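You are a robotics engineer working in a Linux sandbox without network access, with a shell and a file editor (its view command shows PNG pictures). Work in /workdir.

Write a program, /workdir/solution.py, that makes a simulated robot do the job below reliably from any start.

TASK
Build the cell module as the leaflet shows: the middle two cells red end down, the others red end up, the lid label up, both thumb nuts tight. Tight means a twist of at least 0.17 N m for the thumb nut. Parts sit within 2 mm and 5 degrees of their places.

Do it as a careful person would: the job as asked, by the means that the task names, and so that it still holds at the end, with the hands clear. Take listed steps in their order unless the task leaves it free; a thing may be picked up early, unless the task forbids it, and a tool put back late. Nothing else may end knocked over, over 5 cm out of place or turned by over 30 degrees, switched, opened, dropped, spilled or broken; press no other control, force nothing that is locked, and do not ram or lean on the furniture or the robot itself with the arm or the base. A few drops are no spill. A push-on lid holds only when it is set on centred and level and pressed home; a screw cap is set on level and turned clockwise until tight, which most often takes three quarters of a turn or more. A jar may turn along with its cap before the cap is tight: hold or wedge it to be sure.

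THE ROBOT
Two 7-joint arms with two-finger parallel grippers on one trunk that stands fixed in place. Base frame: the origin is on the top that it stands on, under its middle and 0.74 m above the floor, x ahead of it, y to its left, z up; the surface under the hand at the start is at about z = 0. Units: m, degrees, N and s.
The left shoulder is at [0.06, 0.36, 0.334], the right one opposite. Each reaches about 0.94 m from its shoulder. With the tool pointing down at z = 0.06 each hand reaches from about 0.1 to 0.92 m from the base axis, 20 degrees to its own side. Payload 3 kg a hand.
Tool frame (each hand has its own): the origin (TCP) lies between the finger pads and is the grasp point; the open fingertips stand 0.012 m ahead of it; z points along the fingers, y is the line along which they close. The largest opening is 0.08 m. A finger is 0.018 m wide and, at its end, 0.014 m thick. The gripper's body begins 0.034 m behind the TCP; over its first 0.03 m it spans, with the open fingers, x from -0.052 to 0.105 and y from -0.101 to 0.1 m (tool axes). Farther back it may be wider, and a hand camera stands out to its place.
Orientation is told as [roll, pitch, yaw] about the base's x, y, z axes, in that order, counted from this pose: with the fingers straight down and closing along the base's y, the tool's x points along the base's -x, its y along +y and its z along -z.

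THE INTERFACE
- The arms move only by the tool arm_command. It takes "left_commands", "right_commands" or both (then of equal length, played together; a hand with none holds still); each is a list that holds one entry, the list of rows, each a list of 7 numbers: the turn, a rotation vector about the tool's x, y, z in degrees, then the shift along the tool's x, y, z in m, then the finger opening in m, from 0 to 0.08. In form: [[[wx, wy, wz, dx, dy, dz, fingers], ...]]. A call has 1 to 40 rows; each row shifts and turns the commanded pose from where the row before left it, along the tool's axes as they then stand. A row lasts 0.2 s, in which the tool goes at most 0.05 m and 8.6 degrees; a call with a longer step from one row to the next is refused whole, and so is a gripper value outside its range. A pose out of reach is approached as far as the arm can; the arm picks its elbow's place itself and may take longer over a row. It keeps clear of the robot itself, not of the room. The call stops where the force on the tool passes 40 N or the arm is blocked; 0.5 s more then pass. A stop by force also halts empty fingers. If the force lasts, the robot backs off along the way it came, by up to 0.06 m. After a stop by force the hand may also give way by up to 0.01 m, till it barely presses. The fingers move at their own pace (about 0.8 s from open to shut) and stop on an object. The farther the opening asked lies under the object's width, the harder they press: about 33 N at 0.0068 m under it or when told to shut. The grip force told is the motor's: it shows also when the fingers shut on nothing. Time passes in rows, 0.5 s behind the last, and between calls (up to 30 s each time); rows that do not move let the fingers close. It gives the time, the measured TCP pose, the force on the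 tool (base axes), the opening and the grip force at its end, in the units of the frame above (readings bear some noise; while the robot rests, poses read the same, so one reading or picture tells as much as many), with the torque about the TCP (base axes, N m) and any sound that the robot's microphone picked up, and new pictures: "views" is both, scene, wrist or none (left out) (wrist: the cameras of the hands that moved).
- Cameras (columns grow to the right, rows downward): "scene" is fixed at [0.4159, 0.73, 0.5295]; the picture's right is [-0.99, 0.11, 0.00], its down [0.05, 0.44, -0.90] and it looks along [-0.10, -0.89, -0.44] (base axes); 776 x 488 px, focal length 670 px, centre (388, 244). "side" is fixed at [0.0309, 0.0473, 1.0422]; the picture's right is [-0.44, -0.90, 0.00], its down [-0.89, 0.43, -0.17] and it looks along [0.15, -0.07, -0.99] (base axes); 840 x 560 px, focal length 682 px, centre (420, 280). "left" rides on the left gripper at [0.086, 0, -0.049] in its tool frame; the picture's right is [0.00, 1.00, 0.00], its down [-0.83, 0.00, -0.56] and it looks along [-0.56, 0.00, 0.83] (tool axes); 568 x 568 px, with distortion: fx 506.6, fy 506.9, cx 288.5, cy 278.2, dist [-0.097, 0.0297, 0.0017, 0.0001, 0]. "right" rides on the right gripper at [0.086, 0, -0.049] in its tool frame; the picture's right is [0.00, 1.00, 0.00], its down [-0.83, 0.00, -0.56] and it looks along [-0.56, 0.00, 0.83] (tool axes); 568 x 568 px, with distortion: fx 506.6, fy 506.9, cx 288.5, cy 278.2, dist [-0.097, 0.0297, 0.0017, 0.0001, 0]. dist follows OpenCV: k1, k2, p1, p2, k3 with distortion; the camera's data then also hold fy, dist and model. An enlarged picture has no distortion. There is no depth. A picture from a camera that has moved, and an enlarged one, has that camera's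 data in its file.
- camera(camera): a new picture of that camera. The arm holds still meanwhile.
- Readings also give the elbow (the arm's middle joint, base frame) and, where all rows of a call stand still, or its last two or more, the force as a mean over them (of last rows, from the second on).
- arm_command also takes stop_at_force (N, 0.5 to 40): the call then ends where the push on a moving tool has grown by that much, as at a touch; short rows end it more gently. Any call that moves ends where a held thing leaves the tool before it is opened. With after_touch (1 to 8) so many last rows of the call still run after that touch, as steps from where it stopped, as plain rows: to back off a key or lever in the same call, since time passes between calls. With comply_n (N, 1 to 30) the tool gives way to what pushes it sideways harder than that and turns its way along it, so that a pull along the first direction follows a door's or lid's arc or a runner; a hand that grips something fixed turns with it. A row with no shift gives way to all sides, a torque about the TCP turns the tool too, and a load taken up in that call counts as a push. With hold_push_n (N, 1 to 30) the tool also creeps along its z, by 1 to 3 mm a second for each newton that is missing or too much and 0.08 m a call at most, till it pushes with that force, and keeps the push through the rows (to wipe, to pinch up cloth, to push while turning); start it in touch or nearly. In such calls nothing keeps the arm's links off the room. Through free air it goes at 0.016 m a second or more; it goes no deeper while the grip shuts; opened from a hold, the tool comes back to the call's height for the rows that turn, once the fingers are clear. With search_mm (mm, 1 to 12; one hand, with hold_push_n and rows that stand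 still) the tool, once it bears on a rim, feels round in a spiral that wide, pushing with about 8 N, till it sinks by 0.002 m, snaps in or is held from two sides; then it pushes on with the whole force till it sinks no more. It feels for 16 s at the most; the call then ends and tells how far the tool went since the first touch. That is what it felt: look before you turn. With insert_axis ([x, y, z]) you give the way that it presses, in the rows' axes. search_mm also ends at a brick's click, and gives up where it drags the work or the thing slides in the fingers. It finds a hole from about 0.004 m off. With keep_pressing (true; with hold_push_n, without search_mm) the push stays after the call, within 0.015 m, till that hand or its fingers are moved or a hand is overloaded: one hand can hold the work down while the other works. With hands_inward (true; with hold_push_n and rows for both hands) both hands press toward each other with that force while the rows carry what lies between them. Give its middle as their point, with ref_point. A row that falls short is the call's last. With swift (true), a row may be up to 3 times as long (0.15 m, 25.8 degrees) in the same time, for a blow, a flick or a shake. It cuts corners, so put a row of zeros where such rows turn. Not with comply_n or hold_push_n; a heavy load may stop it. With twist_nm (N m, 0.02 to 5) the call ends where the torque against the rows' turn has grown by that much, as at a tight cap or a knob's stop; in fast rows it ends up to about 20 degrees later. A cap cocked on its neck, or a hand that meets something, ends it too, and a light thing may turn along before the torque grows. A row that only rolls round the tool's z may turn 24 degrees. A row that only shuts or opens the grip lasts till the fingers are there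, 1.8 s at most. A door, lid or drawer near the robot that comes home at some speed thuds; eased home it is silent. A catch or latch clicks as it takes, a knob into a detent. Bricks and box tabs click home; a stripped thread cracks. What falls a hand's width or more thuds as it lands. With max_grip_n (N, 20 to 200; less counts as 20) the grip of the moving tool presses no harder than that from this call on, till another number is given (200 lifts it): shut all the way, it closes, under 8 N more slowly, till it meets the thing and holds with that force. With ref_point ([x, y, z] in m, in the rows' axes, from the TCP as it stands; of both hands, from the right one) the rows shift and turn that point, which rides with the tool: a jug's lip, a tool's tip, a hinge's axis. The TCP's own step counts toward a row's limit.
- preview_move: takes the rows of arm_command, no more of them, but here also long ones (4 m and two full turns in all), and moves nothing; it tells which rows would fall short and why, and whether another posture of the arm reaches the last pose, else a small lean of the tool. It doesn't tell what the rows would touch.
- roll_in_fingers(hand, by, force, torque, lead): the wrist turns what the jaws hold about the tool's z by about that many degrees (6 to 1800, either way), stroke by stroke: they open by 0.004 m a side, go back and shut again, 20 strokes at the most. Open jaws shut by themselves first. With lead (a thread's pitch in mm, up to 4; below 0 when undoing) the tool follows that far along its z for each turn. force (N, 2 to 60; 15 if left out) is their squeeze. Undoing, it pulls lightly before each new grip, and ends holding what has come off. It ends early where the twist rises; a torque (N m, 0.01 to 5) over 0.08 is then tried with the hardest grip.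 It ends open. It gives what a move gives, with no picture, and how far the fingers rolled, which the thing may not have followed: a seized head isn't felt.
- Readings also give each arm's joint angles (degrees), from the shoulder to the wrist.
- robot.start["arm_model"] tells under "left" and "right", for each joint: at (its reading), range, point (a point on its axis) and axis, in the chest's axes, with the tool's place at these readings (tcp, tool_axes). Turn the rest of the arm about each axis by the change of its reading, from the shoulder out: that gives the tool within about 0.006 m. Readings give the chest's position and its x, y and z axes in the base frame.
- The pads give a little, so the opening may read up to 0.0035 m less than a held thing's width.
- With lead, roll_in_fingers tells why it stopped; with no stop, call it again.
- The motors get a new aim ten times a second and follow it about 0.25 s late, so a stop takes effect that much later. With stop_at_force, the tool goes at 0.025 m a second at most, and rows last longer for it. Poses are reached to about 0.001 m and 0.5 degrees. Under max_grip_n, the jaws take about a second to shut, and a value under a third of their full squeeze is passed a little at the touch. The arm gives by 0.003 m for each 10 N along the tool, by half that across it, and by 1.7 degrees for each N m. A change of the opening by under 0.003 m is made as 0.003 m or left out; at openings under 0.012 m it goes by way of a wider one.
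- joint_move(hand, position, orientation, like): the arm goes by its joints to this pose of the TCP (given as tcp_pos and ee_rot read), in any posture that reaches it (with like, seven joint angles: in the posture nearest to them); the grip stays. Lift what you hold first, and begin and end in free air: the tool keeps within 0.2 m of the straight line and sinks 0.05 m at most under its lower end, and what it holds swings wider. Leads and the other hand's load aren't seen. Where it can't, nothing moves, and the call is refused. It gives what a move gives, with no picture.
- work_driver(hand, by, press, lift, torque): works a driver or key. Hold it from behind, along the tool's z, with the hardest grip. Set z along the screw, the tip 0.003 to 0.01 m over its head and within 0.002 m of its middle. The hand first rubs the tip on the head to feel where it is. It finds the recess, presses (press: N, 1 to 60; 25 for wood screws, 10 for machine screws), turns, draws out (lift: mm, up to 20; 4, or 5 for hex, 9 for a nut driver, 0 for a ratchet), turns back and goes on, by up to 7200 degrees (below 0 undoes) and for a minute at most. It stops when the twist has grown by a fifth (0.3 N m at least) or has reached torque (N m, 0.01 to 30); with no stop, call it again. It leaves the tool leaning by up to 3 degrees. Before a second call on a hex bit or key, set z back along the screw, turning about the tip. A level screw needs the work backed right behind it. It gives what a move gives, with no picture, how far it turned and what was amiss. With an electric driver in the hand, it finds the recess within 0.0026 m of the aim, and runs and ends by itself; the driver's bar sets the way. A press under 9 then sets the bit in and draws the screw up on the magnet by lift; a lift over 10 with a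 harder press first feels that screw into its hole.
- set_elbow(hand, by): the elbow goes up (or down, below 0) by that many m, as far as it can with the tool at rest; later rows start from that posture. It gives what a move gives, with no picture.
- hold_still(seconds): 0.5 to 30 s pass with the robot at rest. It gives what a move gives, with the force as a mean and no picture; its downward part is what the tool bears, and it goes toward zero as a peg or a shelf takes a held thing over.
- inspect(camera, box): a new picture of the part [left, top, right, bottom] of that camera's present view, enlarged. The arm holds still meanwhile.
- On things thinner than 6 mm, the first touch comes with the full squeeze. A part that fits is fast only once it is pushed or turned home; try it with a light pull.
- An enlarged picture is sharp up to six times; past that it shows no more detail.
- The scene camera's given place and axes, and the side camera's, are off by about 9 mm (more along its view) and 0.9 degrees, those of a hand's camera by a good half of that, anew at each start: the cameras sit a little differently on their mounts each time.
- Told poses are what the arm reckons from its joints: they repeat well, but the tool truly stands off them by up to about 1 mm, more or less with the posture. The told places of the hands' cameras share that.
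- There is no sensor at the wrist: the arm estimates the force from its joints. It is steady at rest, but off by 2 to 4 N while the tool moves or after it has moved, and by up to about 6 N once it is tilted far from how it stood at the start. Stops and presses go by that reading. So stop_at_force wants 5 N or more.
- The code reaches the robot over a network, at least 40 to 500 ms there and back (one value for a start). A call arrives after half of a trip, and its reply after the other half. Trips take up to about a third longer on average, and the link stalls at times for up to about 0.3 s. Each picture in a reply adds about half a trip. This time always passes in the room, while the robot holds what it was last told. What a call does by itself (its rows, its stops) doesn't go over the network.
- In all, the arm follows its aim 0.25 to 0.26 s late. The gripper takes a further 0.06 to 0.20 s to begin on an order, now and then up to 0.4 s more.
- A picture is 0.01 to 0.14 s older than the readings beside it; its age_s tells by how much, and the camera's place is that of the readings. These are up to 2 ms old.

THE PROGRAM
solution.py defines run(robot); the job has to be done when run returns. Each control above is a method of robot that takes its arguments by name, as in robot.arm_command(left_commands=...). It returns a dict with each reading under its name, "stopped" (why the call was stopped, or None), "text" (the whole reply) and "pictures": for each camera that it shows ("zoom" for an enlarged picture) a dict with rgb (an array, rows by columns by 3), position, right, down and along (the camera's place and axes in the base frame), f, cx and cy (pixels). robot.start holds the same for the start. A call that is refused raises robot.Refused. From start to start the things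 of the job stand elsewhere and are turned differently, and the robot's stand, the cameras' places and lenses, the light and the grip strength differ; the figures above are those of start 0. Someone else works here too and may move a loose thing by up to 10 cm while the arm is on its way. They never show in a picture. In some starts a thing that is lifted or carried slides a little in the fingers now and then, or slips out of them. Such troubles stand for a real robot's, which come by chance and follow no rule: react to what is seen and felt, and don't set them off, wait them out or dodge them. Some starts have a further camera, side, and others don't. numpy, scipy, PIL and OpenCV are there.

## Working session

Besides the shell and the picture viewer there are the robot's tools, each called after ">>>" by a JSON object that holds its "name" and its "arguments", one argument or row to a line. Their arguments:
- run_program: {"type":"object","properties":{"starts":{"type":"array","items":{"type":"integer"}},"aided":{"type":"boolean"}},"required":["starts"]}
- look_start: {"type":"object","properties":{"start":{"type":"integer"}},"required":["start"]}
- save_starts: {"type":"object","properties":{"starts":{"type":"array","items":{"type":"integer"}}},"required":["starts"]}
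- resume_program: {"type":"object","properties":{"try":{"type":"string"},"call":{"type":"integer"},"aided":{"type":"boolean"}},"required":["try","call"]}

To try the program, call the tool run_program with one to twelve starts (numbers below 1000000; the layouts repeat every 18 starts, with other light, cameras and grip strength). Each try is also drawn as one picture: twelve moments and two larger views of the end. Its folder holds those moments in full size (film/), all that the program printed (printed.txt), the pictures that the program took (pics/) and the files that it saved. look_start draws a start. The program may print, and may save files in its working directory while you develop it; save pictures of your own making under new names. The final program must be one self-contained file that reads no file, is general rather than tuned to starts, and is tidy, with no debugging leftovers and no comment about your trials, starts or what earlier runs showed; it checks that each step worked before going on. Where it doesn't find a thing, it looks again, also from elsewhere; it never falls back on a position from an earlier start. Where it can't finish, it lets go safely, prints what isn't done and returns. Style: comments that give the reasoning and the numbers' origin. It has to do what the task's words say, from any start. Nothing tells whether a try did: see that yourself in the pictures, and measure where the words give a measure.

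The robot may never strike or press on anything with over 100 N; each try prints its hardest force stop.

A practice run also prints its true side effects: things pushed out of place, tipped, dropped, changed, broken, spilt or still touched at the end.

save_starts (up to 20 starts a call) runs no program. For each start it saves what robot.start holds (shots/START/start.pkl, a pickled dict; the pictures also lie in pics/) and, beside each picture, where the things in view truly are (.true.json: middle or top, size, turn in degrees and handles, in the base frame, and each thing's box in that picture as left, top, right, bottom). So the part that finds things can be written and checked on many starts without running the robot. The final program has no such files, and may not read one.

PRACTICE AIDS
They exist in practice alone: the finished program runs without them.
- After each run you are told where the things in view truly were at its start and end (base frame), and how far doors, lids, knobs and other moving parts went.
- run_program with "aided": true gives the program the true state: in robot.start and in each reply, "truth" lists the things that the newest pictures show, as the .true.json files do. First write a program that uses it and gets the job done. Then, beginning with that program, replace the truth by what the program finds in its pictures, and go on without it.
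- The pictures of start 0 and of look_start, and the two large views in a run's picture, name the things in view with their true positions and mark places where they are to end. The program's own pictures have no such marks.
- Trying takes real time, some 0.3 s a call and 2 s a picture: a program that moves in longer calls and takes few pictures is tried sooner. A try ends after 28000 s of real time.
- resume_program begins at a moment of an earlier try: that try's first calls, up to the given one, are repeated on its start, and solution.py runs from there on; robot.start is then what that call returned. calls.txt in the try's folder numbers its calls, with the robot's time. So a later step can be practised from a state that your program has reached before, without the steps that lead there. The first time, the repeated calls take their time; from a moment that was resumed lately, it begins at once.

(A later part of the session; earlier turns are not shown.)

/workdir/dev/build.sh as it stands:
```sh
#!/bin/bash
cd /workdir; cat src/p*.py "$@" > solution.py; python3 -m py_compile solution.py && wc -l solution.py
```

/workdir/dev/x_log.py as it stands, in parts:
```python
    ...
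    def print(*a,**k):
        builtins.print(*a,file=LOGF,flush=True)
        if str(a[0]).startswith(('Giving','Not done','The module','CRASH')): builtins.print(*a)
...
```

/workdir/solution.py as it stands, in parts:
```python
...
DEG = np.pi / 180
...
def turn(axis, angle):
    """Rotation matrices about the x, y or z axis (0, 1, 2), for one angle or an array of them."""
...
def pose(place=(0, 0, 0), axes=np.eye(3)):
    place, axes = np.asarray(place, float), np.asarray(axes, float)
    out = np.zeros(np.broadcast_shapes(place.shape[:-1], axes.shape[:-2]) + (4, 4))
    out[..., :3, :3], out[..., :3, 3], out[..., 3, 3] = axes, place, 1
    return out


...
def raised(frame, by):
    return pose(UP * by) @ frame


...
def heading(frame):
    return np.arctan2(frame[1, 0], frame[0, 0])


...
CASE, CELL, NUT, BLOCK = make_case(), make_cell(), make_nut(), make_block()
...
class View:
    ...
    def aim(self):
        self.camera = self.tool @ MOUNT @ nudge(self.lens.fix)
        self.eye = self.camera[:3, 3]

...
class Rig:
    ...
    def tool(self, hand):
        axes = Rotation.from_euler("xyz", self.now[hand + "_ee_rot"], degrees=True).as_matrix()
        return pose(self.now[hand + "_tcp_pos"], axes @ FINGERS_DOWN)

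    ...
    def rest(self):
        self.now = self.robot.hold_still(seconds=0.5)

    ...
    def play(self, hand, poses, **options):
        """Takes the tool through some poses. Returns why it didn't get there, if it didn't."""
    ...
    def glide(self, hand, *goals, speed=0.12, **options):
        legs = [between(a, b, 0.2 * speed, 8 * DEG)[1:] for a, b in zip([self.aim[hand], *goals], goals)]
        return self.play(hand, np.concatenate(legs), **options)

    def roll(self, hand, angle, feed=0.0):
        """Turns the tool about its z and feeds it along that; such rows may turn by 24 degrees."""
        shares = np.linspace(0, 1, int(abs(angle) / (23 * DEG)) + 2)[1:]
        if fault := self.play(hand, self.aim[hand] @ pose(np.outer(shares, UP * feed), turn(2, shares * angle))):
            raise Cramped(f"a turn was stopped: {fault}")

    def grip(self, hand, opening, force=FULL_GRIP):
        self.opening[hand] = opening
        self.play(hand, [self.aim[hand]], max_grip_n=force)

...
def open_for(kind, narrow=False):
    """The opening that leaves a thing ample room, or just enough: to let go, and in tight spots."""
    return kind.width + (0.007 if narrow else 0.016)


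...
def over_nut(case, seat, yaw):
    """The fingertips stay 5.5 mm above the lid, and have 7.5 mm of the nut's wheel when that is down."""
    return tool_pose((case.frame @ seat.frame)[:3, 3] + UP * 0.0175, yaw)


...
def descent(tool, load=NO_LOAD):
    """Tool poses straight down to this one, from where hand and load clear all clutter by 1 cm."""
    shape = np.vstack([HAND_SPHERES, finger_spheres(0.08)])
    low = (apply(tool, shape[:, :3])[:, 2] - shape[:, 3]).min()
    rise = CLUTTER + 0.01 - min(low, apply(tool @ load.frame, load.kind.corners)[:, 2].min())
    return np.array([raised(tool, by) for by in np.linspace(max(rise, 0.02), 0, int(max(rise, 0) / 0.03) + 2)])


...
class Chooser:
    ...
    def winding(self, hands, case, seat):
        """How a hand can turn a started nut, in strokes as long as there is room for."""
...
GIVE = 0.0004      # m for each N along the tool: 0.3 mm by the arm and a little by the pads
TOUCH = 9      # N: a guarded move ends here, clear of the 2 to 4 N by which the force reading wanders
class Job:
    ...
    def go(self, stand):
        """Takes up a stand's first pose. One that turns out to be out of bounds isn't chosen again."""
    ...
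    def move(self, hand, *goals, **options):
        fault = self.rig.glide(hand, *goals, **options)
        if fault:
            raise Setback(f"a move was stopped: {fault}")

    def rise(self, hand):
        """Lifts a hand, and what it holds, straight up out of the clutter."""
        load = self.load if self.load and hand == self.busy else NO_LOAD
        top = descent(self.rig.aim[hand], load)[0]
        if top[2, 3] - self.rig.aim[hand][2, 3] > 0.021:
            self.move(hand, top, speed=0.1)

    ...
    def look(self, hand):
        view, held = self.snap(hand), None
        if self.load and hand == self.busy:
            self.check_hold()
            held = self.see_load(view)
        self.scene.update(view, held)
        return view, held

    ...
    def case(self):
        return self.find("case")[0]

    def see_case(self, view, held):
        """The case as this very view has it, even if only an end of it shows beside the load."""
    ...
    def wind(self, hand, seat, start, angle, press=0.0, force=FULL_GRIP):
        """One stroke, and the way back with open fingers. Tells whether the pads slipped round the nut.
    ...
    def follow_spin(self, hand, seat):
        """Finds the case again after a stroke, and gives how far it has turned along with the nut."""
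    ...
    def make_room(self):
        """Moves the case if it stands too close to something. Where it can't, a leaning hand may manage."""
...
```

View /workdir/v/m.png

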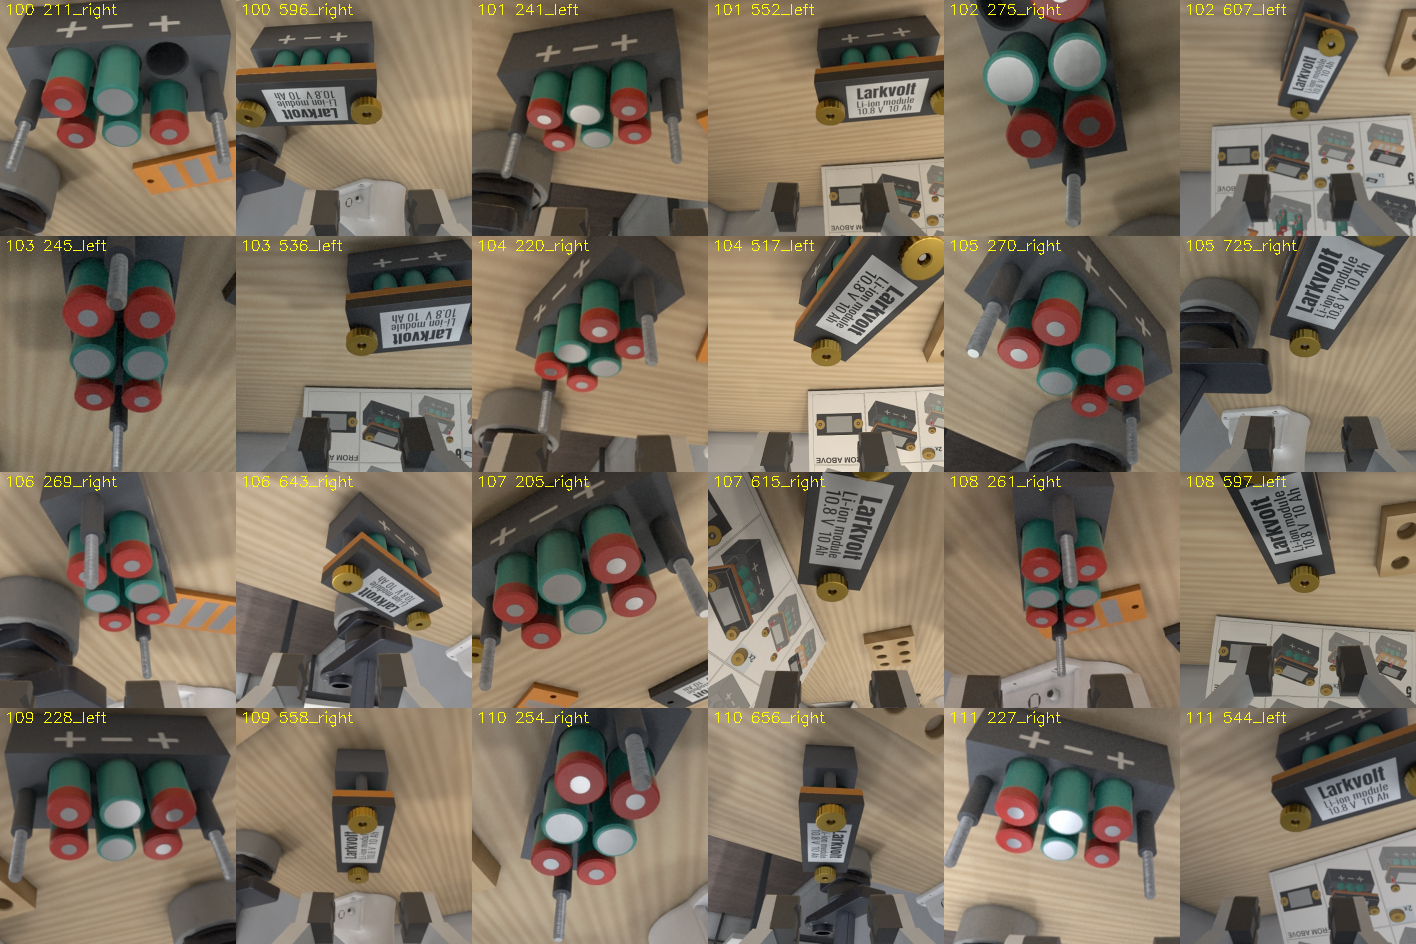

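```bash
cd /workdir; ls -t dev | tr '\n' ' '; echo; ls runs | sed 's/_start.*//' | uniq -c | tr '\n' ' '; echo; grep -l "torque" dev/*.py; cat src/p5_rig.py; cat dev/x_log.py
```

```text
verify.py pm.py t_tight.py odd.sh t_taken.py t_a.py t_case3.py t_case2.py t_case.py lg.sh mock.py x_log.py e33.py e32.py t63.py t55c.py t55b.py e31.py t_hub3.py t_hub2.py e30.py t_hub.py nuts.pkl mk_nuts.py t69b.py t69.py t55.py m8.py t_flip.py m7.py m6.py x_b2.py m5.py m4.py x_tw2.py x_tw1.py x_res.py x_h1.py x_tw0.py t_yaw.py v2.py t_l5.py t_l4.py v1.py e1.py t_sits.py t_base.py x_base.py m3.py m2.py m1.py t_load3.py ed.py t_load2.py t_self4.py t_self3.py t_self2.py t_self.py x_self.py t_gap.py t_load.py lib.py t_det.py t_room.py t_dbg.py t_lab.py t_nut.py t_zoom.py t_plot.py col.npy t_col.py fix.pkl t_cal.py show.py x_survey.py t_slab.py t_reach.py x_probe.py build.sh t_ik.py rect.py kin0.py base2.py meas.pkl meas.py fit0.py camvar.py base.py 
      1 002       1 003       1 004       1 005       1 006       1 007       1 008       6 009       1 010       6 011       6 012       8 013       1 014       1 015      12 016       1 017       1 018       1 019       1 020       1 021       1 022       1 023       1 024       1 025       1 026       1 027      12 028      12 029       1 030      12 031      12 032      12 033      12 034 
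dev/base2.py
dev/x_log.py
dev/x_tw1.py


# ---------------------------------------------------------------- driving the robot

class Setback(Exception):
    """A step did not work out; the caller looks again and decides anew."""


class NoWay(Setback):
    """The robot refused a move, and stayed where it was."""


class Cramped(Setback):
    """The arm's own control keeps farther off the robot's body than was planned for."""


LIGHT_GRIP, FULL_GRIP = 20, 200      # N: the least and the most that the grip can be limited to


class Rig:
    """The robot's controls in terms of poses. Each hand's commanded pose is tracked in aim."""

    def __init__(self, robot):
        self.robot, self.now = robot, robot.start
        self.arms = {hand: Arm(hand, robot.start) for hand in HANDS}
        self.aim = {hand: self.tool(hand) for hand in HANDS}
        self.opening = dict.fromkeys(HANDS, 0.08)

    def tool(self, hand):
        axes = Rotation.from_euler("xyz", self.now[hand + "_ee_rot"], degrees=True).as_matrix()
        return pose(self.now[hand + "_tcp_pos"], axes @ FINGERS_DOWN)

    def joints(self, hand):
        return self.arms[hand].joints(self.now[hand + "_joint angles"])

    def width(self, hand):
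        return self.now[hand + "_opening"]

    def is_at(self, hand, q):
        return np.abs(self.joints(hand) - q).max() < 1.5 * DEG

    def is_near(self, hand, postures):
        """A nearly stretched arm settles a few degrees from the posture asked for, at the same pose."""
        return (np.abs(self.joints(hand) - postures).max(-1) < 6 * DEG).any()

    def rest(self):
        self.now = self.robot.hold_still(seconds=0.5)

    def picture(self, hand):
        self.rest()
        return self.robot.camera(camera=hand)["pictures"][hand]

    def rows(self, hand, poses):
        """One row, of 0.2 s, for each pose; and where they end."""
        at, rows = self.aim[hand], []
        for goal in poses:
            # Rows are taken to 0.1 mm, so each one also makes up for the rounding of the one before.
            step = inv(at) @ goal
            twist, shift = Rotation.from_matrix(step[:3, :3]).as_rotvec(degrees=True).round(1), step[:3, 3].round(4)
            at = at @ nudge(np.r_[shift, twist * DEG])
            rows.append(np.r_[twist, shift, self.opening[hand]].tolist())
        return rows, at

    def reaches(self, hand, poses):
        """Whether the arm's own control would let the tool through some poses."""
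        return "fall short" not in self.robot.preview_move(**{hand + "_commands": [self.rows(hand, poses)[0]]})["text"]

    def play(self, hand, poses, **options):
        """Takes the tool through some poses. Returns why it didn't get there, if it didn't."""
        rows, at = self.rows(hand, poses)
        for first in range(0, len(rows), 40):
            try:
                self.now = self.robot.arm_command(**{hand + "_commands": [rows[first:first + 40]]}, **options)
            except self.robot.Refused as refusal:
                self.aim[hand] = self.tool(hand)
                raise NoWay(f"a move was refused: {refusal}") from None
            if self.now["stopped"]:
                break
        fault = self.now["stopped"] or (None if alike(self.tool(hand), at, 0.012, 4 * DEG) else "it fell short")
        self.aim[hand] = self.tool(hand) if fault or "commanded pose is now" in self.now["text"] else at
        return fault

    def glide(self, hand, *goals, speed=0.12, **options):
        legs = [between(a, b, 0.2 * speed, 8 * DEG)[1:] for a, b in zip([self.aim[hand], *goals], goals)]
        return self.play(hand, np.concatenate(legs), **options)

    def roll(self, hand, angle, feed=0.0):
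        """Turns the tool about its z and feeds it along that; such rows may turn by 24 degrees."""
        shares = np.linspace(0, 1, int(abs(angle) / (23 * DEG)) + 2)[1:]
        if fault := self.play(hand, self.aim[hand] @ pose(np.outer(shares, UP * feed), turn(2, shares * angle))):
            raise Cramped(f"a turn was stopped: {fault}")

    def grip(self, hand, opening, force=FULL_GRIP):
        self.opening[hand] = opening
        self.play(hand, [self.aim[hand]], max_grip_n=force)

    def swing(self, hand, path):
        """Moves by the joints through the postures of a path."""
        arm = self.arms[hand]
        for a, b in zip(path, path[1:]):
            # joint_move leaves the straight joint line if the tool strays or sags, so cut such moves up.
            for parts in range(1, 9):
                tcp = arm.frames(np.linspace(a, b, 8 * parts + 1))[-1][:, :3, 3]
                pieces = [tcp[8 * k:8 * k + 9] for k in range(parts)]
                if all(np.linalg.norm(p - np.linspace(p[0], p[-1], 9), axis=1).max() < 0.15
                       and p[:, 2].min() > min(p[0, 2], p[-1, 2]) - 0.035 for p in pieces):
                    break
            for q in np.linspace(a, b, parts + 1)[1:]:
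                goal = arm.frames(q)[-1]
                angles = Rotation.from_matrix(goal[:3, :3] @ FINGERS_DOWN).as_euler("xyz", degrees=True)
                try:
                    reply = self.robot.joint_move(hand=hand, position=goal[:3, 3].tolist(),
                                                  orientation=angles.tolist(), like=arm.reading(q).tolist())
                except self.robot.Refused as refusal:
                    raise NoWay(f"a move was refused: {refusal}") from None
                self.now, self.aim[hand] = reply, goal
                if reply["stopped"]:
                    self.rest()
                    self.aim[hand] = self.tool(hand)
                    raise Setback(f"a move was stopped: {reply['stopped']}")


import pickle, time, traceback, functools
_run = run
def run(robot):
    global print
    import builtins; LOGF=open('log.txt','w')
    def print(*a,**k):
        builtins.print(*a,file=LOGF,flush=True)
        if str(a[0]).startswith(('Giving','Not done','The module','CRASH')): builtins.print(*a)
    D = []; t0 = time.process_time(); last = {}
    KINDS={'cell case':'case','battery cell':'cell','thumb nut':'nut','contact plate':'plate','module lid':'lid','cell block':'block'}
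    def nm(t): return t.kind.name+('' if not t.kind.is_round else 'U' if t.frame[2,2]>.9 else 'D' if t.frame[2,2]<-.9 else 'L')
    def mm(v): return '('+','.join('%.1f'%(x*1e3) for x in v)+')'
    def log(job,*a): print('[%.0f|%.0f]'%(job.rig.now['clock'],time.process_time()-t0),*a,flush=True)
    def err(t):
        T=[x for x in last.get('truth') or [] if KINDS.get(x['name'])==t.kind.name]
        if not T: return ''
        c=apply(t.frame,(t.kind if t.kind.name!='case' else CASE).corners).mean(0); x=min(T,key=lambda x:np.linalg.norm(c-x['centre']))
        return ' err'+mm(c-x['centre'])+' tilt %s'%x.get('tilt')+('' if t.kind.is_round else ' dyaw %.1f'%((heading(t.frame)/DEG-x['yaw']+90)%180-90))
    def picture(self,hand):
        self.rest(); r=self.robot.camera(camera=hand); last['truth']=r.get('truth'); p=r['pictures'][hand]
        D.append(dict(h=hand,pic={**p,'rgb':cv2.imencode('.png',p['rgb'])[1]},tool=self.tool(hand),opening=self.width(hand),truth=r.get('truth'),clock=self.now['clock'],q={h:self.joints(h) for h in HANDS},tag='pan' if len(D)<10 else ''))
        return p
    Rig.picture=picture
    def wrap(cls,name,before=None,after=None):
        f=getattr(cls,name)
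        def g(self,*a,**k):
            if before: before(self,*a,**k)
            r=f(self,*a,**k)
            if after: after(self,r,*a,**k)
            return r
        setattr(cls,name,g)
    def snap_state(j,hand):
        last['job']=j
        last['state']=dict(things=[(t.kind.name,t.frame.copy(),t.error,t.trust) for t in j.scene.things],load=j.load and (j.load.kind.name,j.load.frame.copy()),filled=len(j.filled),fix={h:j.lenses[h].fix.copy() for h in HANDS},nb=len(j.scene.kinds[0].bodies))
    wrap(Job,'snap',snap_state,lambda j,r,hand:D[-1].update(last['state']))
    def inv_(j): return ' '.join(sorted('%s(%.0f,%.0f)'%(nm(t),*t.place[:2]*1e3) for t in j.scene.things))
    def st(s):
        w=s.work; return '%s yaw %.0f lean %.0f%s q%s'%(s.hand,(heading(w)/DEG)%360-180,np.arcsin(np.clip(w[2,0],-1,1))/DEG,'' if np.allclose(s.park,PARKS[0]) or s.park.ndim>1 else ' CANDLE',np.round(s.q/DEG).astype(int).tolist())
    wrap(Job,'survey',None,lambda j,r:log(j,'survey',j.hands,inv_(j),[mm(j.lenses[h].fix[:3]) for h in HANDS]))
    wrap(Job,'take',lambda j,t,s:log(j,'PICK',nm(t),mm(t.place),st(s),'hold',mm(t.seen_from(s.work).place),'#%d'%len(D)),lambda j,r,t,s:VERB and log(j,'  held w',j.rig.width(j.busy),j.rig.now[j.busy+'_grip_force']))
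    ct=Job.check_taken
    def ct2(j):
        try: ct(j)
        finally: log(j,'  taken %.2f %.2f %.1f'%(j.taken[0],j.taken[1],j.taken[2]*1e3),'#%d'%(len(D)-1))
    Job.check_taken=ct2
    wrap(Job,'drag',lambda j,t,s,w:log(j,'DRAG',nm(t),mm(w[-1][:2,3]),'%.0f -> %.0f'%(heading(t.frame)/DEG,heading(w[-1])/DEG)))
    wrap(Job,'push',lambda j,t,s,w:log(j,'PUSH',nm(t),mm(t.place),st(s),mm(w[:2,3])))
    wrap(Job,'set_down',lambda j,s:s and log(j,'SET_DOWN',mm(s.work[:3,3]),st(s),'#%d'%len(D)))
    def ld(j,r,v):
        F=j.load.frame; z=F[:3,2]*np.sign(F[2,2]+1e-9)
        if VERB: log(j,'  load',mm(F[:3,3]),'tilt %.1f'%(np.arctan2(z[0],z[2])/DEG),'sup %.2f'%j.load.trust,err(r),'#%d'%(len(D)-1))
    wrap(Job,'see_load',None,ld)
    wrap(Job,'see_case',None,lambda j,r,v,h:VERB and log(j,'  case',mm(r.place[:2]),'%.1f'%(heading(r.frame)/DEG),err(r)))
    wrap(Job,'lower',None,lambda j,r,h,t,w:(VERB or not r) and log(j,'  lower',r,'dz %.1f'%((j.rig.tool(h)[2,3]-t[2,3])*1e3),j.rig.now[h+'_ft_force']))
    wrap(Job,'sits',None,lambda j,r,s:log(j,'  sits',s.name,r,np.round(np.array(getattr(j,'note',0))*100).astype(int),'#%d'%(len(D)-1)))
    wrap(Job,'observe',None,lambda j,r,p,*a:VERB>1 and log(j,'  observe',mm(p),r is not None,inv_(j)))
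    wrap(Job,'tighten',lambda j,s:log(j,'TIGHTEN',s.name,'case %.1f'%(heading(j.case().frame)/DEG)),lambda j,r,s:r and log(j,'  tight','grip %.0f'%j.strength,'sum %.0f'%(s.turned/DEG),rel(j)))
    def rel(j):
        if 'truth' not in j.rig.robot.start: return ''
        r=j.rig.robot.camera(camera=j.busy); T=r.get('truth') or []; c=[t for t in T if t['name']=='cell case' or t['name']=='module lid']
        return 'case %s rel %s'%(c and (c[0]['yaw'],c[0]['centre'][:2]),[(round(t['centre'][2]*1e3,1),(c[0]['yaw']-t['yaw'])%180) for t in T if c and t['name']=='thumb nut' and t['centre'][2]>.09])
    last['rel']=rel
    TZ=[]
    wrap(Job,'wind',lambda *a:TZ.clear(),lambda j,r,h,seat,start,a,press=0,force=0:log(j,'  wind p%.2f g%.0f slide %.1f'%(press,j.strength,j.slide*1e3),'sum %.0f'%(seat.turned/DEG),rel(j) if REL and press else ''))
    wrap(Rig,'play',None,lambda r,res,h,*a,**k:TZ.append(r.now[h+'_torque'][2]))
    wrap(Job,'longest_stroke',None,lambda j,r,s,t:r<s.sweep and log(j,'  stroke %.0f of %.0f'%(r/DEG,s.sweep/DEG)))
    wrap(Job,'follow_spin',None,lambda j,r,h,s:log(j,'  spin %.1f'%(r/DEG)))
    wrap(Chooser,'winding',None,lambda c,s,*a:s and print('      winding',st(s),'sweep %.0f'%(s.sweep/DEG)))
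    def tr(name): return ' '.join('%s t%s'%(mm(x['centre']),x.get('tilt')) for x in last.get('truth') or [] if KINDS.get(x['name'])==name and (x.get('tilt') or 0)%180>2 or name!='cell' and KINDS.get(x['name'])==name)
    def rec(j):
        if j.load and abs(j.rig.width(j.busy)-j.load.kind.width)>.004:
            r=j.rig.robot.camera(camera='scene'); last['truth']=r.get('truth'); log(j,'DROP',j.load.kind.name,'tool',mm(j.rig.tool(j.busy)[:3,3]),'from',mm(j.origin[:3,3]),'now',tr(j.load.kind.name))
    wrap(Job,'recover',lambda j:(j.rig.rest(),rec(j)))
    def snd(r,res,*a,**k):
        x=[l for l in r.now['text'].split('\n') if not l.startswith(('left','right','chest','clock','head','stops so far'))]
        if x or res: print('     ',str(x or res)[:110])
    wrap(Rig,'play',None,snd)
    sw=Rig.swing
    def swing(r,h,path):
        if len(path)>3: print('      path',h,len(path))
        try: sw(r,h,path)
        except Setback as e: print('     ',h,str(e)[:90],np.round(r.joints(h)/DEG).astype(int).tolist(),np.round(path[-1]/DEG).astype(int).tolist()); raise
    Rig.swing=swing
    try: _run(robot)
    except Exception: print('CRASH',traceback.format_exc()[-300:]); print(traceback.format_exc())
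    if 'job' in last: log(last['job'],'end',len(D))
    pickle.dump(D,open('data.pkl','wb'))
VERB=1
REL=1
```

```bash
cd /workdir; cat dev/x_tw1.py; echo ------; cat dev/x_tw2.py; for d in runs/01[7-9]_* runs/02[0-7]_*; do echo "== $d"; head -c 1200 $d/printed.txt; done | cut -c1-170 | head -120
```

```text
def run(robot):
    x=X(robot,'left'); rig=x.rig; h='left'; S=rig.aim[h]; rig.opening['right']=0; ims=[]
    def stroke(n,label):
        for k in range(n):
            rig.grip(h,0); rig.roll(h,48*DEG,0,16*DEG); rig.grip(h,.0314); rig.glide(h,S); x.cam(); print(label,x.txt[-14:],end=';')
        print()
    def shot(label):
        rig.rest(); r=robot.camera(camera='right'); T=r['truth']
        print(label,[(t['name'][-4:],t['centre'][2],t['tilt'],t['foot_top_z']) for t in T if t['name'] in('module lid','contact plate','cell case')],rig.now['right_tcp_pos'],rig.now['right_ee_rot'],rig.now['right_ft_force'],rig.now['right_torque'])
        p=robot.camera(camera='scene')['pictures']['scene']; d=np.array([.244,.081,.08])-p['position']; u=p['cx']+p['f']*(d@p['right'])/(d@p['along']); v=p['cy']+p['f']*(d@p['down'])/(d@p['along'])
        z=robot.inspect(camera='scene',box=[int(u-55),int(v-45),int(u+55),int(v+45)])['pictures']['zoom']['rgb']
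        cv2.imwrite('r_%s.png'%label,r['pictures']['right']['rgb'][:,:,::-1]); cv2.imwrite('s_%s.png'%label,z[:,:,::-1])
    shot('0'); rig.grip('right',.07); stroke(3,'free'); shot('a')
    rig.grip('right',0); shot('b'); stroke(1,'held'); rig.grip('right',.07); stroke(2,'free'); shot('c')
    rig.grip('right',0); stroke(4,'held'); shot('d'); rig.grip('right',.07); shot('e'); stroke(1,'free')
------


def run(robot):
    rig=Rig(robot); h='right'; rig.opening[h]=.0314; S=[rig.aim[h]]; off=[None]
    def cam():
        T=robot.camera(camera=h)['truth']
        c=[t for t in T if t['name'] in('cell case','module lid')]; n=[t for t in T if t['name']=='thumb nut' and .09<t['centre'][2]<.11]
        p=np.array(n[0]['centre'][:2]+[.111])
        if off[0] is None: off[0]=(S[0][:3,3]-p)*(1,1,0); print('off',off[0])
        S[0]=pose(p+off[0],S[0][:3,:3])
        return 'c%.0f n(%.0f,%.0f) r%.0f'%(c[0]['yaw'],p[0]*1e3,p[1]*1e3,(c[0]['yaw']-n[0]['yaw'])%180)
    print(cam())
    def stroke(n,ang,press,feed,step=16):
        print('ang',ang,'press',press,'feed',feed)
        for k in range(n):
            rig.glide(h,S[0]); rig.grip(h,0); rig.glide(h,raised(S[0],-press*1e-3)); z=rig.tool(h)[2,3]; F=rig.now[h+'_ft_force'][2]
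            rig.roll(h,ang*DEG,feed*1e-3,step*DEG); z2=rig.tool(h)[2,3]; F2=rig.now[h+'_ft_force'][2]; rig.grip(h,.0314); rig.glide(h,S[0])
            print('  F%.0f>%.0f z%.1f>%.1f'%(F,F2,z*1e3,z2*1e3),cam(),flush=True)
    stroke(6,24,-2.5,0)
    stroke(4,40,3,2)
    stroke(4,40,1.5,1.5)
    stroke(4,40,1.5,1.5,8)
    stroke(4,40,.7,.7)
== runs/017_start24
case (-86.0, [0.244, 0.081]) rel [316.0] [0.2413 0.1293 0.1119]
free 60 w 23.9 z 112.0 [-0. -0. -1.] [-2 -2 -2 -3 -1] sd 0.005 spring 0.00 case (-86.0, [0.245, 0.081]) rel [16.0]
free 15 w 23.9 z 111.4 [ 3.  0. -0.] [-2 -1  2  2  2] sd 0.007 spring 0.00 case (-85.0, [0.244, 0.081]) rel [32.0]
free 15 w 24.2 z 111.3 [ 0. -2. -1.] [ -8  -7 -10  -5  -7] sd 0.006 spring 0.00 case (-86.0, [0.244, 0.081]) rel [46.0]
free 15 w 23.6 z 112.6 [ 2. -0.  3.] [13  8  7  8  9] sd 0.007 spring 0.01 case (-85.0, [0.244, 0.081]) rel [59.0]
free 15 w 23.9 z 112.0 [ 0. -1. -0.] [ 0 -3 -1  1  1] sd 0.012 spring 0.00 case (-86.0, [0.245, 0.081]) rel [71.0]
free 15 w 23.9 z 111.8 [ 1. -1. -0.] [ 7  1  1  2 -1] sd 0.010 spring -0.00 case (-86.0, [0.245, 0.081]) rel [72.0]
free 15 w 23.9 z 111.8 [0. 1. 1.] [ 2  0  0 -1 -1] sd 0.008 spring 0.00 case (-86.0, [0.245, 0.081]) rel [73.0]
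free 40 w 23.9 z 111.7 [ 1. -1. -1.] [ 3 -1 -3  0 -1] sd 0.012 spring 0.00 case (-86.0, [0.245, 0.081]) rel [77.0]
free 40 w 23.9 z 111.5 [ 1. -1. -0.] [ 2 -2  0  4  3] sd 0.004 spring -0.01 case (-86.0, [0.245, 0.081]) rel [77.0]
clock: 1147.0
left_tcp_pos: [0.3935, 0.36, 0.6504]
left_ee_rot: [-0.2, -0.1, 0.0]
left_ft_force: == runs/018_start24
up ['109.0/-0.5', '109.0/-0.5', '109.3/-2.7', '110.6/-1.1', '110.8/-2.6', '112.1/-6.5', '113.1/-6.9', '114.4/-7.4', '114.4/-7.2'] 114.3/-0.5
down ['114.2/-0.4', '114.2/1.3', '114.2/3.8', '114.2/6.1', '114.1/8.5', '113.6/9.4', '112.8/10.4', '112.8/12.8', '112.7/15.1'] 112.8/-0.8
roll 0.17 ['fingers rolled: 180.0', 'strokes: 2'] None case (-90.0, [0.25, 0.084]) rel [77.0] 1078.5 [0.253, 0.1347, 0.1086] [-0.2, 0.1, 45.2] 0.0381
roll 0.25 ['fingers rolled: 180.0', 'strokes: 3'] None case [] rel [165.0] 1099.5 [0.2503, 0.1323, 0.1082] [-0.1, -0.1, 44.9] 0.0381
roll 0.4 ['fingers rolled: 180.0', 'strokes: 3'] None case [] rel [159.0] 1119.6 [0.2552, 0.1297, 0.1086] [-0.1, 0.0, 44.9] 0.0384
== runs/019_start24
0 10- 8- 6S 8- 6S 8- 6- 4S 6S 8- 6- 4- 2- 2S 4- 2- 2S 4S 6- 4- 2S 4- 2- 2- case (-86.0, [0.245, 0.081]) rel [76.0]
1 20S 22- 20S 22- 20S 22- 20- 18S 20- 18S 20- 18S 20- 18S 20S 22S 24- 22S 24S 26- 24- 22- 20S 22- case (-100.0, [0.236, 0.083]) rel [83.0]
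== runs/020_start24
112 1.5 8 24.2>24.2 F2>0 z110.6 | 24.2>24.2 F3>1 z110.8 | 24.2>24.2 F2>-0 z110.9 | 23.6>23.6 F4>4 z112.7 case (-86.0, [0.245, 0.081]) rel [77.0]
112 1.5 23 24.2>24.2 F1>-0 z110.7 | 24.2>24.2 F5>3 z112.5 | 23.9>23.9 F4>3 z112.6 | 23.9>23.9 F5>4 z112.5 case (-86.0, [0.245, 0.081]) rel [79.0]
109.5 1.5 8 24.2>24.2 F2>1 z108.0 | 24.2>24.5 F2>-1 z108.4 | 24.2>23.2 F4>0 z108.5 | 23.9>0.0 F2>-1 z108.4 case (-95.0, [0.258, 0.087]) rel [80.0]
109.5 1.5 23 0.0>0.0 F2>-0 z108.0 | 0.0>0.0 F-0>-0 z108.3 | 0.0>0.0 F-0>1 z108.4 | 0.0>0.0 F-2>-0 z108.2 case (-111.0, [0.255, 0.104]) rel [79.0]
108 1.5 8 0.0>0.0 F-1>-1 z106.6 | 0.0>0.0 F-1>0 z106.5 | 0.0>0.0 F0>-1 z106.7 | 0.0>0.0 F-1>0 z106.9 case (-112.0, [0.254, 0.106]) rel [80.0]
108 1.5 23 0.0>0.0 F-0>-1 z106.6 | 0.0>0.0 F0>-1 z106.8 | 0.0>0.0 F-0>-1 z106.8 | 0.0>0.0 F-2>-0 z106.9 case (-112.0, [0.254, 0.106]) rel [80.0]
109 2.5 23 0.0>0.0 F0>0 z106.9 | 0.0>0.0 F-1>-0 z106.8 | 0.0>0.0 F-1>-1 z106.8 | 0.0>0.0 F-0>0 z107.0 case (-112.0, [0.254, 0.106]) rel [80.0]
110 3.5 23 0.0>0.0 F1>-0 z106.4 | 0.0>0.0 F-1>0 z106.9 | 0.0>0.0 F0>1 z106.8 | 0.0>0.0 F0>-0 z106.3 case (-112.0, [0.254, 0.106]) rel [80.0]
114 1.5 23 0.0>0.0 F-0>-0 z112.8 | 0.0>0.0 F-== runs/021_start24
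CRASH ry: _run(robot)
         ~~~~^^^^^^^
  File "solution.py", line 2165, in run
    job = Job(robot)
  File "solution.py", line 1552, in __init__
    self.lenses = {hand: Lens(robot.start["pictures"][hand]) for hand in HANDS}
                              ~~~~~~~~~~~~~~~~~~~~~~~^^^^^^
KeyError: 'left'

== runs/022_start24
CRASH ry: _run(robot)
         ~~~~^^^^^^^
  File "solution.py", line 2165, in run
    job = Job(robot)
  File "solution.py", line 1552, in __init__
    self.lenses = {hand: Lens(robot.start["pictures"][hand]) for hand in HANDS}
                              ~~~~~~~~~~~~~~~~~~~~~~~^^^^^^
KeyError: 'left'

== runs/023_start24
Giving up: nut failed again and again.
Not done: nut 1.
== runs/024_start24
20.7 0.0539 [0.2403 0.1297 0.1101]
free 21.3 w 24.2>24.2 [ 2 -1  2] [ 1 -2  1] -0.02 case (-86.0, [0.244, 0.081]) rel [4.0] 
free 20.7 w 24.2>24.2 [ 0 -1  2] [-1 -1  2] 0.01 case (-86.0, [0.244, 0.081]) rel [52.0] 
free 21.0 w 24.2>23.9 [-1 -1  2] [-1 -2  2] 0.17 case (-86.0, [0.244, 0.081]) rel [75.0] 
free 21.0 w 23.9>23.9 [0 2 2] [-1 -1  1] 0.13 case (-86.0, [0.244, 0.081]) rel [76.0] 
held 20.7 w 23.9>23.9 [ 0 -1  0] [0 0 3] 0.02 case (-86.0, [0.244, 0.081]) rel [123.0] 
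held 21.2 w 23.9>23.9 [0 0 2] [-1 -1  3] 0.13 case (-86.0, [0.244, 0.081]) rel [166.0] 
held 21.0 w 23.9>23.6 [-1  0  1] [0 0 3] 0.09 case (-86.0, [0.244, 0.081]) rel [209.0] 
held 21.0 w 23.9>24.2 [1 0 0] [ 0 -1  1] -0.06 case (-86.0, [0.244, 0.081]) rel [221.0] 
held 21.0 w 24.2>24.2 [ 0 -1  0] [ 0 -2  1] 0.07 case (-86.0, [0.244, 0.081]) rel [228.0] 
held 21.0 w 24.2>24.2 [ 0 -1  2] [ 0 -2  3] 0.09 case (-86.0, [0.244, 0.081]) rel [233.0] 
== runs/025_start24
0 [('case', 0.051, 0, [0.0, 0.103]), ('late', 0.078, 0, [0.074, 0.082]), (' lid', 0.088, 0, [0.082, 0.094])] [0.2487, 0.0322, 0.0896] [-0.1, -35.0, 94.7] [-0.3, 0.5, 0.0]
free 81]) rel [4.0];free 1]) rel [52.0];free 1]) rel [75.0];
a [('case', 0.051, 0, [0.0, 0.103]), ('late', 0.078, 0, [0.074, 0.082]), (' lid', 0.088, 0, [0.082, 0.094])] [0.2487, 0.0322, 0.0896] [-0.1, -35.0, 94.7] [-0.3, 0.4, -0.1
b [('case', 0.051, 0, [0.0, 0.103]), ('late', 0.078, 0, [0.074, 0.083]), (' lid', 0.088, 1, [0.082, 0.095])] [0.2486, 0.0322, 0.0899] [-0.1, -34.9, 94.7] [-0.3, 1.0, -0.2
held ]) rel [122.0];
free ]) rel [122.0];free ]) rel [122.0];
c [('case', 0.051, 0, [0.0, 0.103]), ('late', 0.078, 0, [0.074, 0.082]), (' lid', 0.088, 0, [0.082, 0.094])] [0.2485, 0.0322, 0.0898] [-0.1, -34.9, 94.7] [-0.4, 0.5, -0.4
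held ]) rel [166.0];held ]) rel [209.0];held ]) rel [226.0];held ]) rel [228.0];
d [('case', 0.051, 0, [0.0, 0.103]), ('late', 0.078, 1, [0.073, 0.083]), (' lid', 0.088, 1, [0.081, 0.095])] [0.2481, 0.0321, 0.0903] [0.1, -34.8, 94.6] [-0.5, -0.2, 4.3]
e [('case', 0.051, 0, [0.0, 0.103]), (== runs/026_start24
off [ 0.0003 -0.0007  0.    ]
c-86 n(241,130) r136
ang 24 press -2.5 feed 0
  F-6>-5 z111.6>112.0 c-85 n(240,131) r160
  F-6>-5 z111.5>112.0 c-85 n(240,132) r4
  F-6>-6 z111.5>111.8 c-86 n(241,133) r27
  F-5>-6 z111.2>112.5 c-86 n(242,134) r50
  F-5>-3 z111.3>112.7 c-89 n(244,134) r60
  F-7>-5 z111.8>112.7 c-90 n(246,134) r72
ang 40 press 3 feed 2
  F7>3 z110.7>107.4 c-91 n(246,134) r75
  F7>2 z111.0>107.4 c-91 n(246,134) r75
  F8>3 z110.8>107.9 c-91 n(247,134) r76
  F6>3 z111.1>107.8 c-91 n(247,134) r77
ang 40 press 1.5 feed 1.5
  F2>1 z111.1>108.8 c-91 n(248,134) r78
  F2>2 z111.2>108.8 c-92 n(248,134) r77
  F2>1 z110.4>108.8 c-92 n(249,134) r78
  F3>3 z111.4>109.3 c-92 n(249,134) r78
ang 40 press 1.5 feed 1.5
  F3>1 z110.7>109.0 c-92 n(249,134) r79
  F2>3 z110.8>108.8 c-92 n(250,134) r79
  F2>1 z110.7>109.0 c-93 n(251,134) r79
  F2>3 z110.5>108.6 c-93 n(251,134) r80
ang 40 press 0.7 feed 0.7
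  F2>0 z111.2>110.0 c-93 n(251,134) r80
  F-0>-0 z110.7>110.0 c-93 n(252,134) r81
  F2>0 z110.8>110.0 c-94 n(253,134) r81
  F-1>1 z110.7>109.7 c-95 n(254,133) r81
== runs/027_start30
right [0.1194 0.2606 0.1878] [  43.   24.   39. -123.  109.  154.   79.]
(0, 0, 60, 37) it fell short out -0.5 dz 89.9 | right hand would fall short: row 1 (row 1: the arm would meet the robot's body; short by 0.09 m and 0.0 degrees; no clear 
(6, 0, 60, 37) None out 0.2 dz 0.2 | every row is in reach | []
(10, 0, 60, 37) None out 1.0 dz -0.5 | every row is in reach | []
(14, 0, 60, 37) None out 0.5 dz -0.1 | every row is in reach | []
(6, 0, 60, 30) None out 0.3 dz -0.1 | every row is in reach | []
(6, 0, 50, 37) None out 0.5 dz -0.2 | every row is in reach | []
(6, 0, 70, 37) None out 0.2 dz -0.1 | every row is in reach | []
(6, 0, 80, 37) stopped in row 6 (right hand): the arm was blocked (hand on something outside); the commanded pose is now the measured one out -2.1 dz 28.2 | every row is 
(6, 6, 60, 37) None out 0.3 dz -0.2 | every row is in reach | ['hardest press of base, trunk or arm so
(6, 0, 40, 37) None out 1.2 dz 0.1 | every row is in reach | ['hardest press of base, trunk or arm so
```

```bash
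cd /workdir; python3 dev/t_tight.py 031 032 033 | cut -c1-150 | awk 'NR<=22 || NR%6==0'; cat runs/025_start24/printed.txt | cut -c1-260 | tail -5
```

```text
033_24 r g20 s1.6 c-0 n+28; g21 s2.1 c-0 n+3; | g21 s2.5 c-0 n+1; g21 s1.8 c-0 n+0; g22 s1.5 c-0 n+0
033_24 r g21 s2.3 c-1 n; g21 s2.5 c1 n-1; | g20 s1.8 c-0 n+1; g21 s1.6 c1 n-1; g21 s0.8 c1 n+1
031_60 r g22 s2.3 c-0 n+2; g22 s2.5 c-0 n+1; | g22 s1.9 c-0 n+0; g22 s1.1 c1 n+1; g22 s1.0 c1 n+1
031_60 r g22 s2.0 c1 n+3; g22 s2.1 c-0 n+1; | g22 s2.2 c1 n+1; g22 s1.0 c1 n+0; g22 s0.9 c1 n+1
033_83 l g22 s1.5 c-0 n+34; g22 s2.9 c-0 n+1; | g22 s2.1 c-0 n+2; g22 s1.8 c2 n+0; g22 s1.5 c3 n+1
033_83 l g22 s1.8 c8 n+0; g22 s1.8 c1 n+0; | g22 s1.8 c-0 n+1; g22 s1.6 c1 n+2; g22 s0.7 c8 n+0
033_85 l g22 s2.1 c4 n+2; g22 s2.2 c1 n+0; | g23 s2.2 c1 n+1; g22 s1.9 c-0 n+1; g22 s1.3 c1 n+1
033_85 l g22 s2.0 c-0 n+7; g22 s2.0 c-0 n+0; | g22 s1.7 c1 n+1; g22 s1.2 c3 n+2; g23 s1.0 c7 n+0
032_78 r g19 s1.8 c-0 n+2; g20 s2.1 c-0 n+1; | g25 s2.3 c-0 n+5; g25 s1.5 c-0 n+0; g25 s0.7 c-0 n+1
031_61 l g19 s2.0 c-0 n+4; g18 s2.0 c-0 n+0; | g24 s1.9 c1 n+9; g25 s1.4 c1 n-1; g25 s1.6 c-0 n+0
032_61 l g19 s1.6 c1 n+1; g20 s1.8 c-0 n+3; | g25 s1.5 c-0 n+3; g26 s1.7 c1 n+1; g26 s1.3 c1 n+1
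031_61 l g19 s2.2 c-0 n+8; g19 s2.1 c-0 n+0; | g25 s1.6 c-0 n+6; g25 s1.4 c-0 n+1; g25 s1.5 c-0 n+1
032_61 l g18 s2.1 c-0 n+4; g20 s1.9 c1 n+1; | g25 s1.9 c-0 n+7; g25 s1.2 c-0 n+3; g25 s0.9 c1 n-1
032_78 r g20 s2.0 c-0 n+4; g19 s2.0 c-0 n+0; | g26 s2.1 c4 n+10
031_56 r g19 s1.6 c-0 n+27; g18 s1.8 c1 n+2; | g28 s2.2 c-0 n+10
033_82 r g17 s1.8 c1 n+1; g17 s1.6 c-0 n+1; | g28 s2.1 c6 n+10
033_82 r g18 s2.0 c-0 n+3; g18 s1.6 c2 n+1; | g28 s1.9 c-0 n+16; g28 s1.8 c5 n+0; g28 s2.3 c1 n+0
031_56 r g19 s2.3 c1 n+3; g17 s2.3 c-0 n+1; | g29 s1.6 c-0 n+15
033_81 r g19 s2.4 c-0 n+3; g18 s2.0 c5 n+1; | g29 s2.0 c1 n+10
031_65 r g18 s2.0 c-0 n+4; g18 s1.6 c2 n+0; | g30 s1.6 c9 n+12
031_65 l g18 s1.5 c3 n+1; g18 s1.5 c1 n+3; | g30 s1.7 c2 n+15
032_67 l g17 s1.8 c-0 n+6; g18 s1.7 c-0 n+1; | g30 s1.8 c1 n+16
032_74 r g16 s2.3 c-0 n+5; g18 s2.0 c-0 n+1; | g30 s1.5 c-0 n+17
031_58 l g19 s1.4 c1 n+6; g18 s1.7 c3 n+1; | g32 s2.2 c4 n+13
032_68 r g18 s2.5 c-0 n+4; g19 s1.9 c1 n+1; | g33 s2.3 c-0 n+12
033_84 l g20 s1.5 c-0 n; g17 s1.4 c-0 n+34; | g34 s1.4 c1 n+21; g34 s2.1 c-0 n+4
032_70 r g17 s1.5 c-0 n+0; g18 s1.9 c-0 n+1; | g36 s0.7 c-0 n+20; g36 s1.1 c16 n-1
032_75 l g17 s1.9 c-0 n+1; g17 s1.8 c1 n+0; | g37 s1.8 c-0 n+22
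032_73 r g19 s1.9 c-0 n+1; g18 s1.6 c1 n+1; | g39 s1.3 c1 n+17; g39 s1.1 c6 n+7
033_79 l g20 s1.6 c-0 n+6; g20 s1.7 c-0 n+1; | g42 s1.3 c-0 n+20; g42 s1.6 c4 n+0
c [('case', 0.051, 0, [0.0, 0.103]), ('late', 0.078, 0, [0.074, 0.082]), (' lid', 0.088, 0, [0.082, 0.094])] [0.2485, 0.0322, 0.0898] [-0.1, -34.9, 94.7] [-0.4, 0.5, -0.4] [-0.05, -0.05, 0.0]
held ]) rel [166.0];held ]) rel [209.0];held ]) rel [226.0];held ]) rel [228.0];
d [('case', 0.051, 0, [0.0, 0.103]), ('late', 0.078, 1, [0.073, 0.083]), (' lid', 0.088, 1, [0.081, 0.095])] [0.2481, 0.0321, 0.0903] [0.1, -34.8, 94.6] [-0.5, -0.2, 4.3] [-0.01, -0.06, -0.05]
e [('case', 0.051, 0, [0.0, 0.103]), ('late', 0.078, 0, [0.074, 0.082]), (' lid', 0.088, 0, [0.082, 0.094])] [0.2481, 0.0321, 0.0903] [0.1, -34.8, 94.6] [-0.6, -0.3, 0.0] [0.03, -0.06, -0.04]
free ]) rel [228.0];
```

```bash
cd /workdir; cp solution.py bak/solution_034_final.py; grep -n "^SWEEPS\|^PITCH\|^DOWN" solution.py; cat > dev/x_meas.py <<'E'


_build = Job.build
def build(j):
    _build(j)
    rig = j.rig; robot = rig.robot
    for seat in j.seats[-2:]:
        j.make_room()
        stand = j.choose.winding(j.hands, j.case(), seat); h = j.busy = stand.hand
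        start = lambda: over_nut(j.case(), seat, heading(stand.work) + np.pi)
        rig.grip(h, open_for(NUT, True)); j.go(stand); j.see_case(*j.look(h)); j.move(h, descent(start())[0])
        rig.glide(h, start(), stop_at_force=TOUCH)
        def rel():
            T = robot.camera(camera=h)['truth']; p = rig.tool(h)[:3, 3]
            c = [t for t in T if t['name'] == 'module lid'] or [t for t in T if t['name'] in ('cell case', 'contact plate')]
            n = min((t for t in T if t['name'] == 'thumb nut'), key=lambda t: np.linalg.norm(p - t['centre']))
            return c[0]['yaw'] - n['yaw']
        r0 = rel(); R = lambda: (rel() - r0 + 90) % 180 - 90
        out = []
        for k in range(3):
            j.wind(h, seat, start(), 25 * DEG, 0.2); j.follow_spin(h, seat); out.append('%+.0f' % R())
        print(seat.name, h, 'grip %.0f again:' % j.strength, *out, flush=True)
        if seat is j.seats[-1]:
            def undo(to):
                for _ in range(3):
                    a = min(R() - to, 48)
                    if a < 2: break
                    j.move(h, start()); rig.roll(h, a * DEG); rig.grip(h, 0); j.move(h, raised(rig.aim[h], -0.2 * j.strength * GIVE))
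                    rig.roll(h, -a * DEG); rig.grip(h, open_for(NUT, True)); j.move(h, start()); j.follow_spin(h, seat)
                return R()
            full = j.strength; loose = -full - 6
            def twist(T):
                a = undo(loose); S = start(); j.move(h, S); rig.grip(h, 0); j.move(h, raised(S, -0.25 * full * GIVE)); rig.rest()
                y0 = heading(rig.tool(h))
                f = rig.play(h, rig.aim[h] @ pose(axes=turn(2, np.arange(1, 41) * 1.2 * DEG)), twist_nm=T)
                d = ((y0 - heading(rig.tool(h))) / DEG + 180) % 360 - 180
                rig.grip(h, open_for(NUT, True)); j.move(h, S); j.follow_spin(h, seat)
                return '%.0f>%.0f(%.1f)%s' % (a, R(), d, '' if f else '!')
            for T in (0.06, 0.1, 0.14, 0.18, 0.22, 0.26, 0.3):
                if T < 0.0095 * full + 0.03:
                    print(' T', T, *[twist(T) for _ in range(4)], flush=True)
            for g in (20, 23, 26, 200):
                if g < full or g == 200:
                    a = undo(loose); out = []
                    for press in (0.33, 0.33, 0.33, 0.33, 0.25, 0.17, 0.1, 0.1, 0.1, 0.1, 0.1, 0.1, 0.1):
                        j.wind(h, seat, start(), 40 * DEG, press, g); sp = j.follow_spin(h, seat); out.append('%.0f' % R())
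                        if sp > 6 * DEG: break
                    print(' limit', g, 'grip %.0f' % j.strength, 'from %.0f:' % a, *out, flush=True)
        j.rise(h)
Job.build = build
E
dev/build.sh dev/x_meas.py
```

```text
1260:PITCH, THREAD = 0.001, 0.006      # a nut takes the thread 6 mm above the lid and sinks 1 mm a turn
1261:DOWN = 2 * np.pi * THREAD / PITCH
1304:SWEEPS = np.array([270, 180, 120, 75, 48]) * DEG      # strokes for a nut, the longest that fits first
2369 solution.py
```

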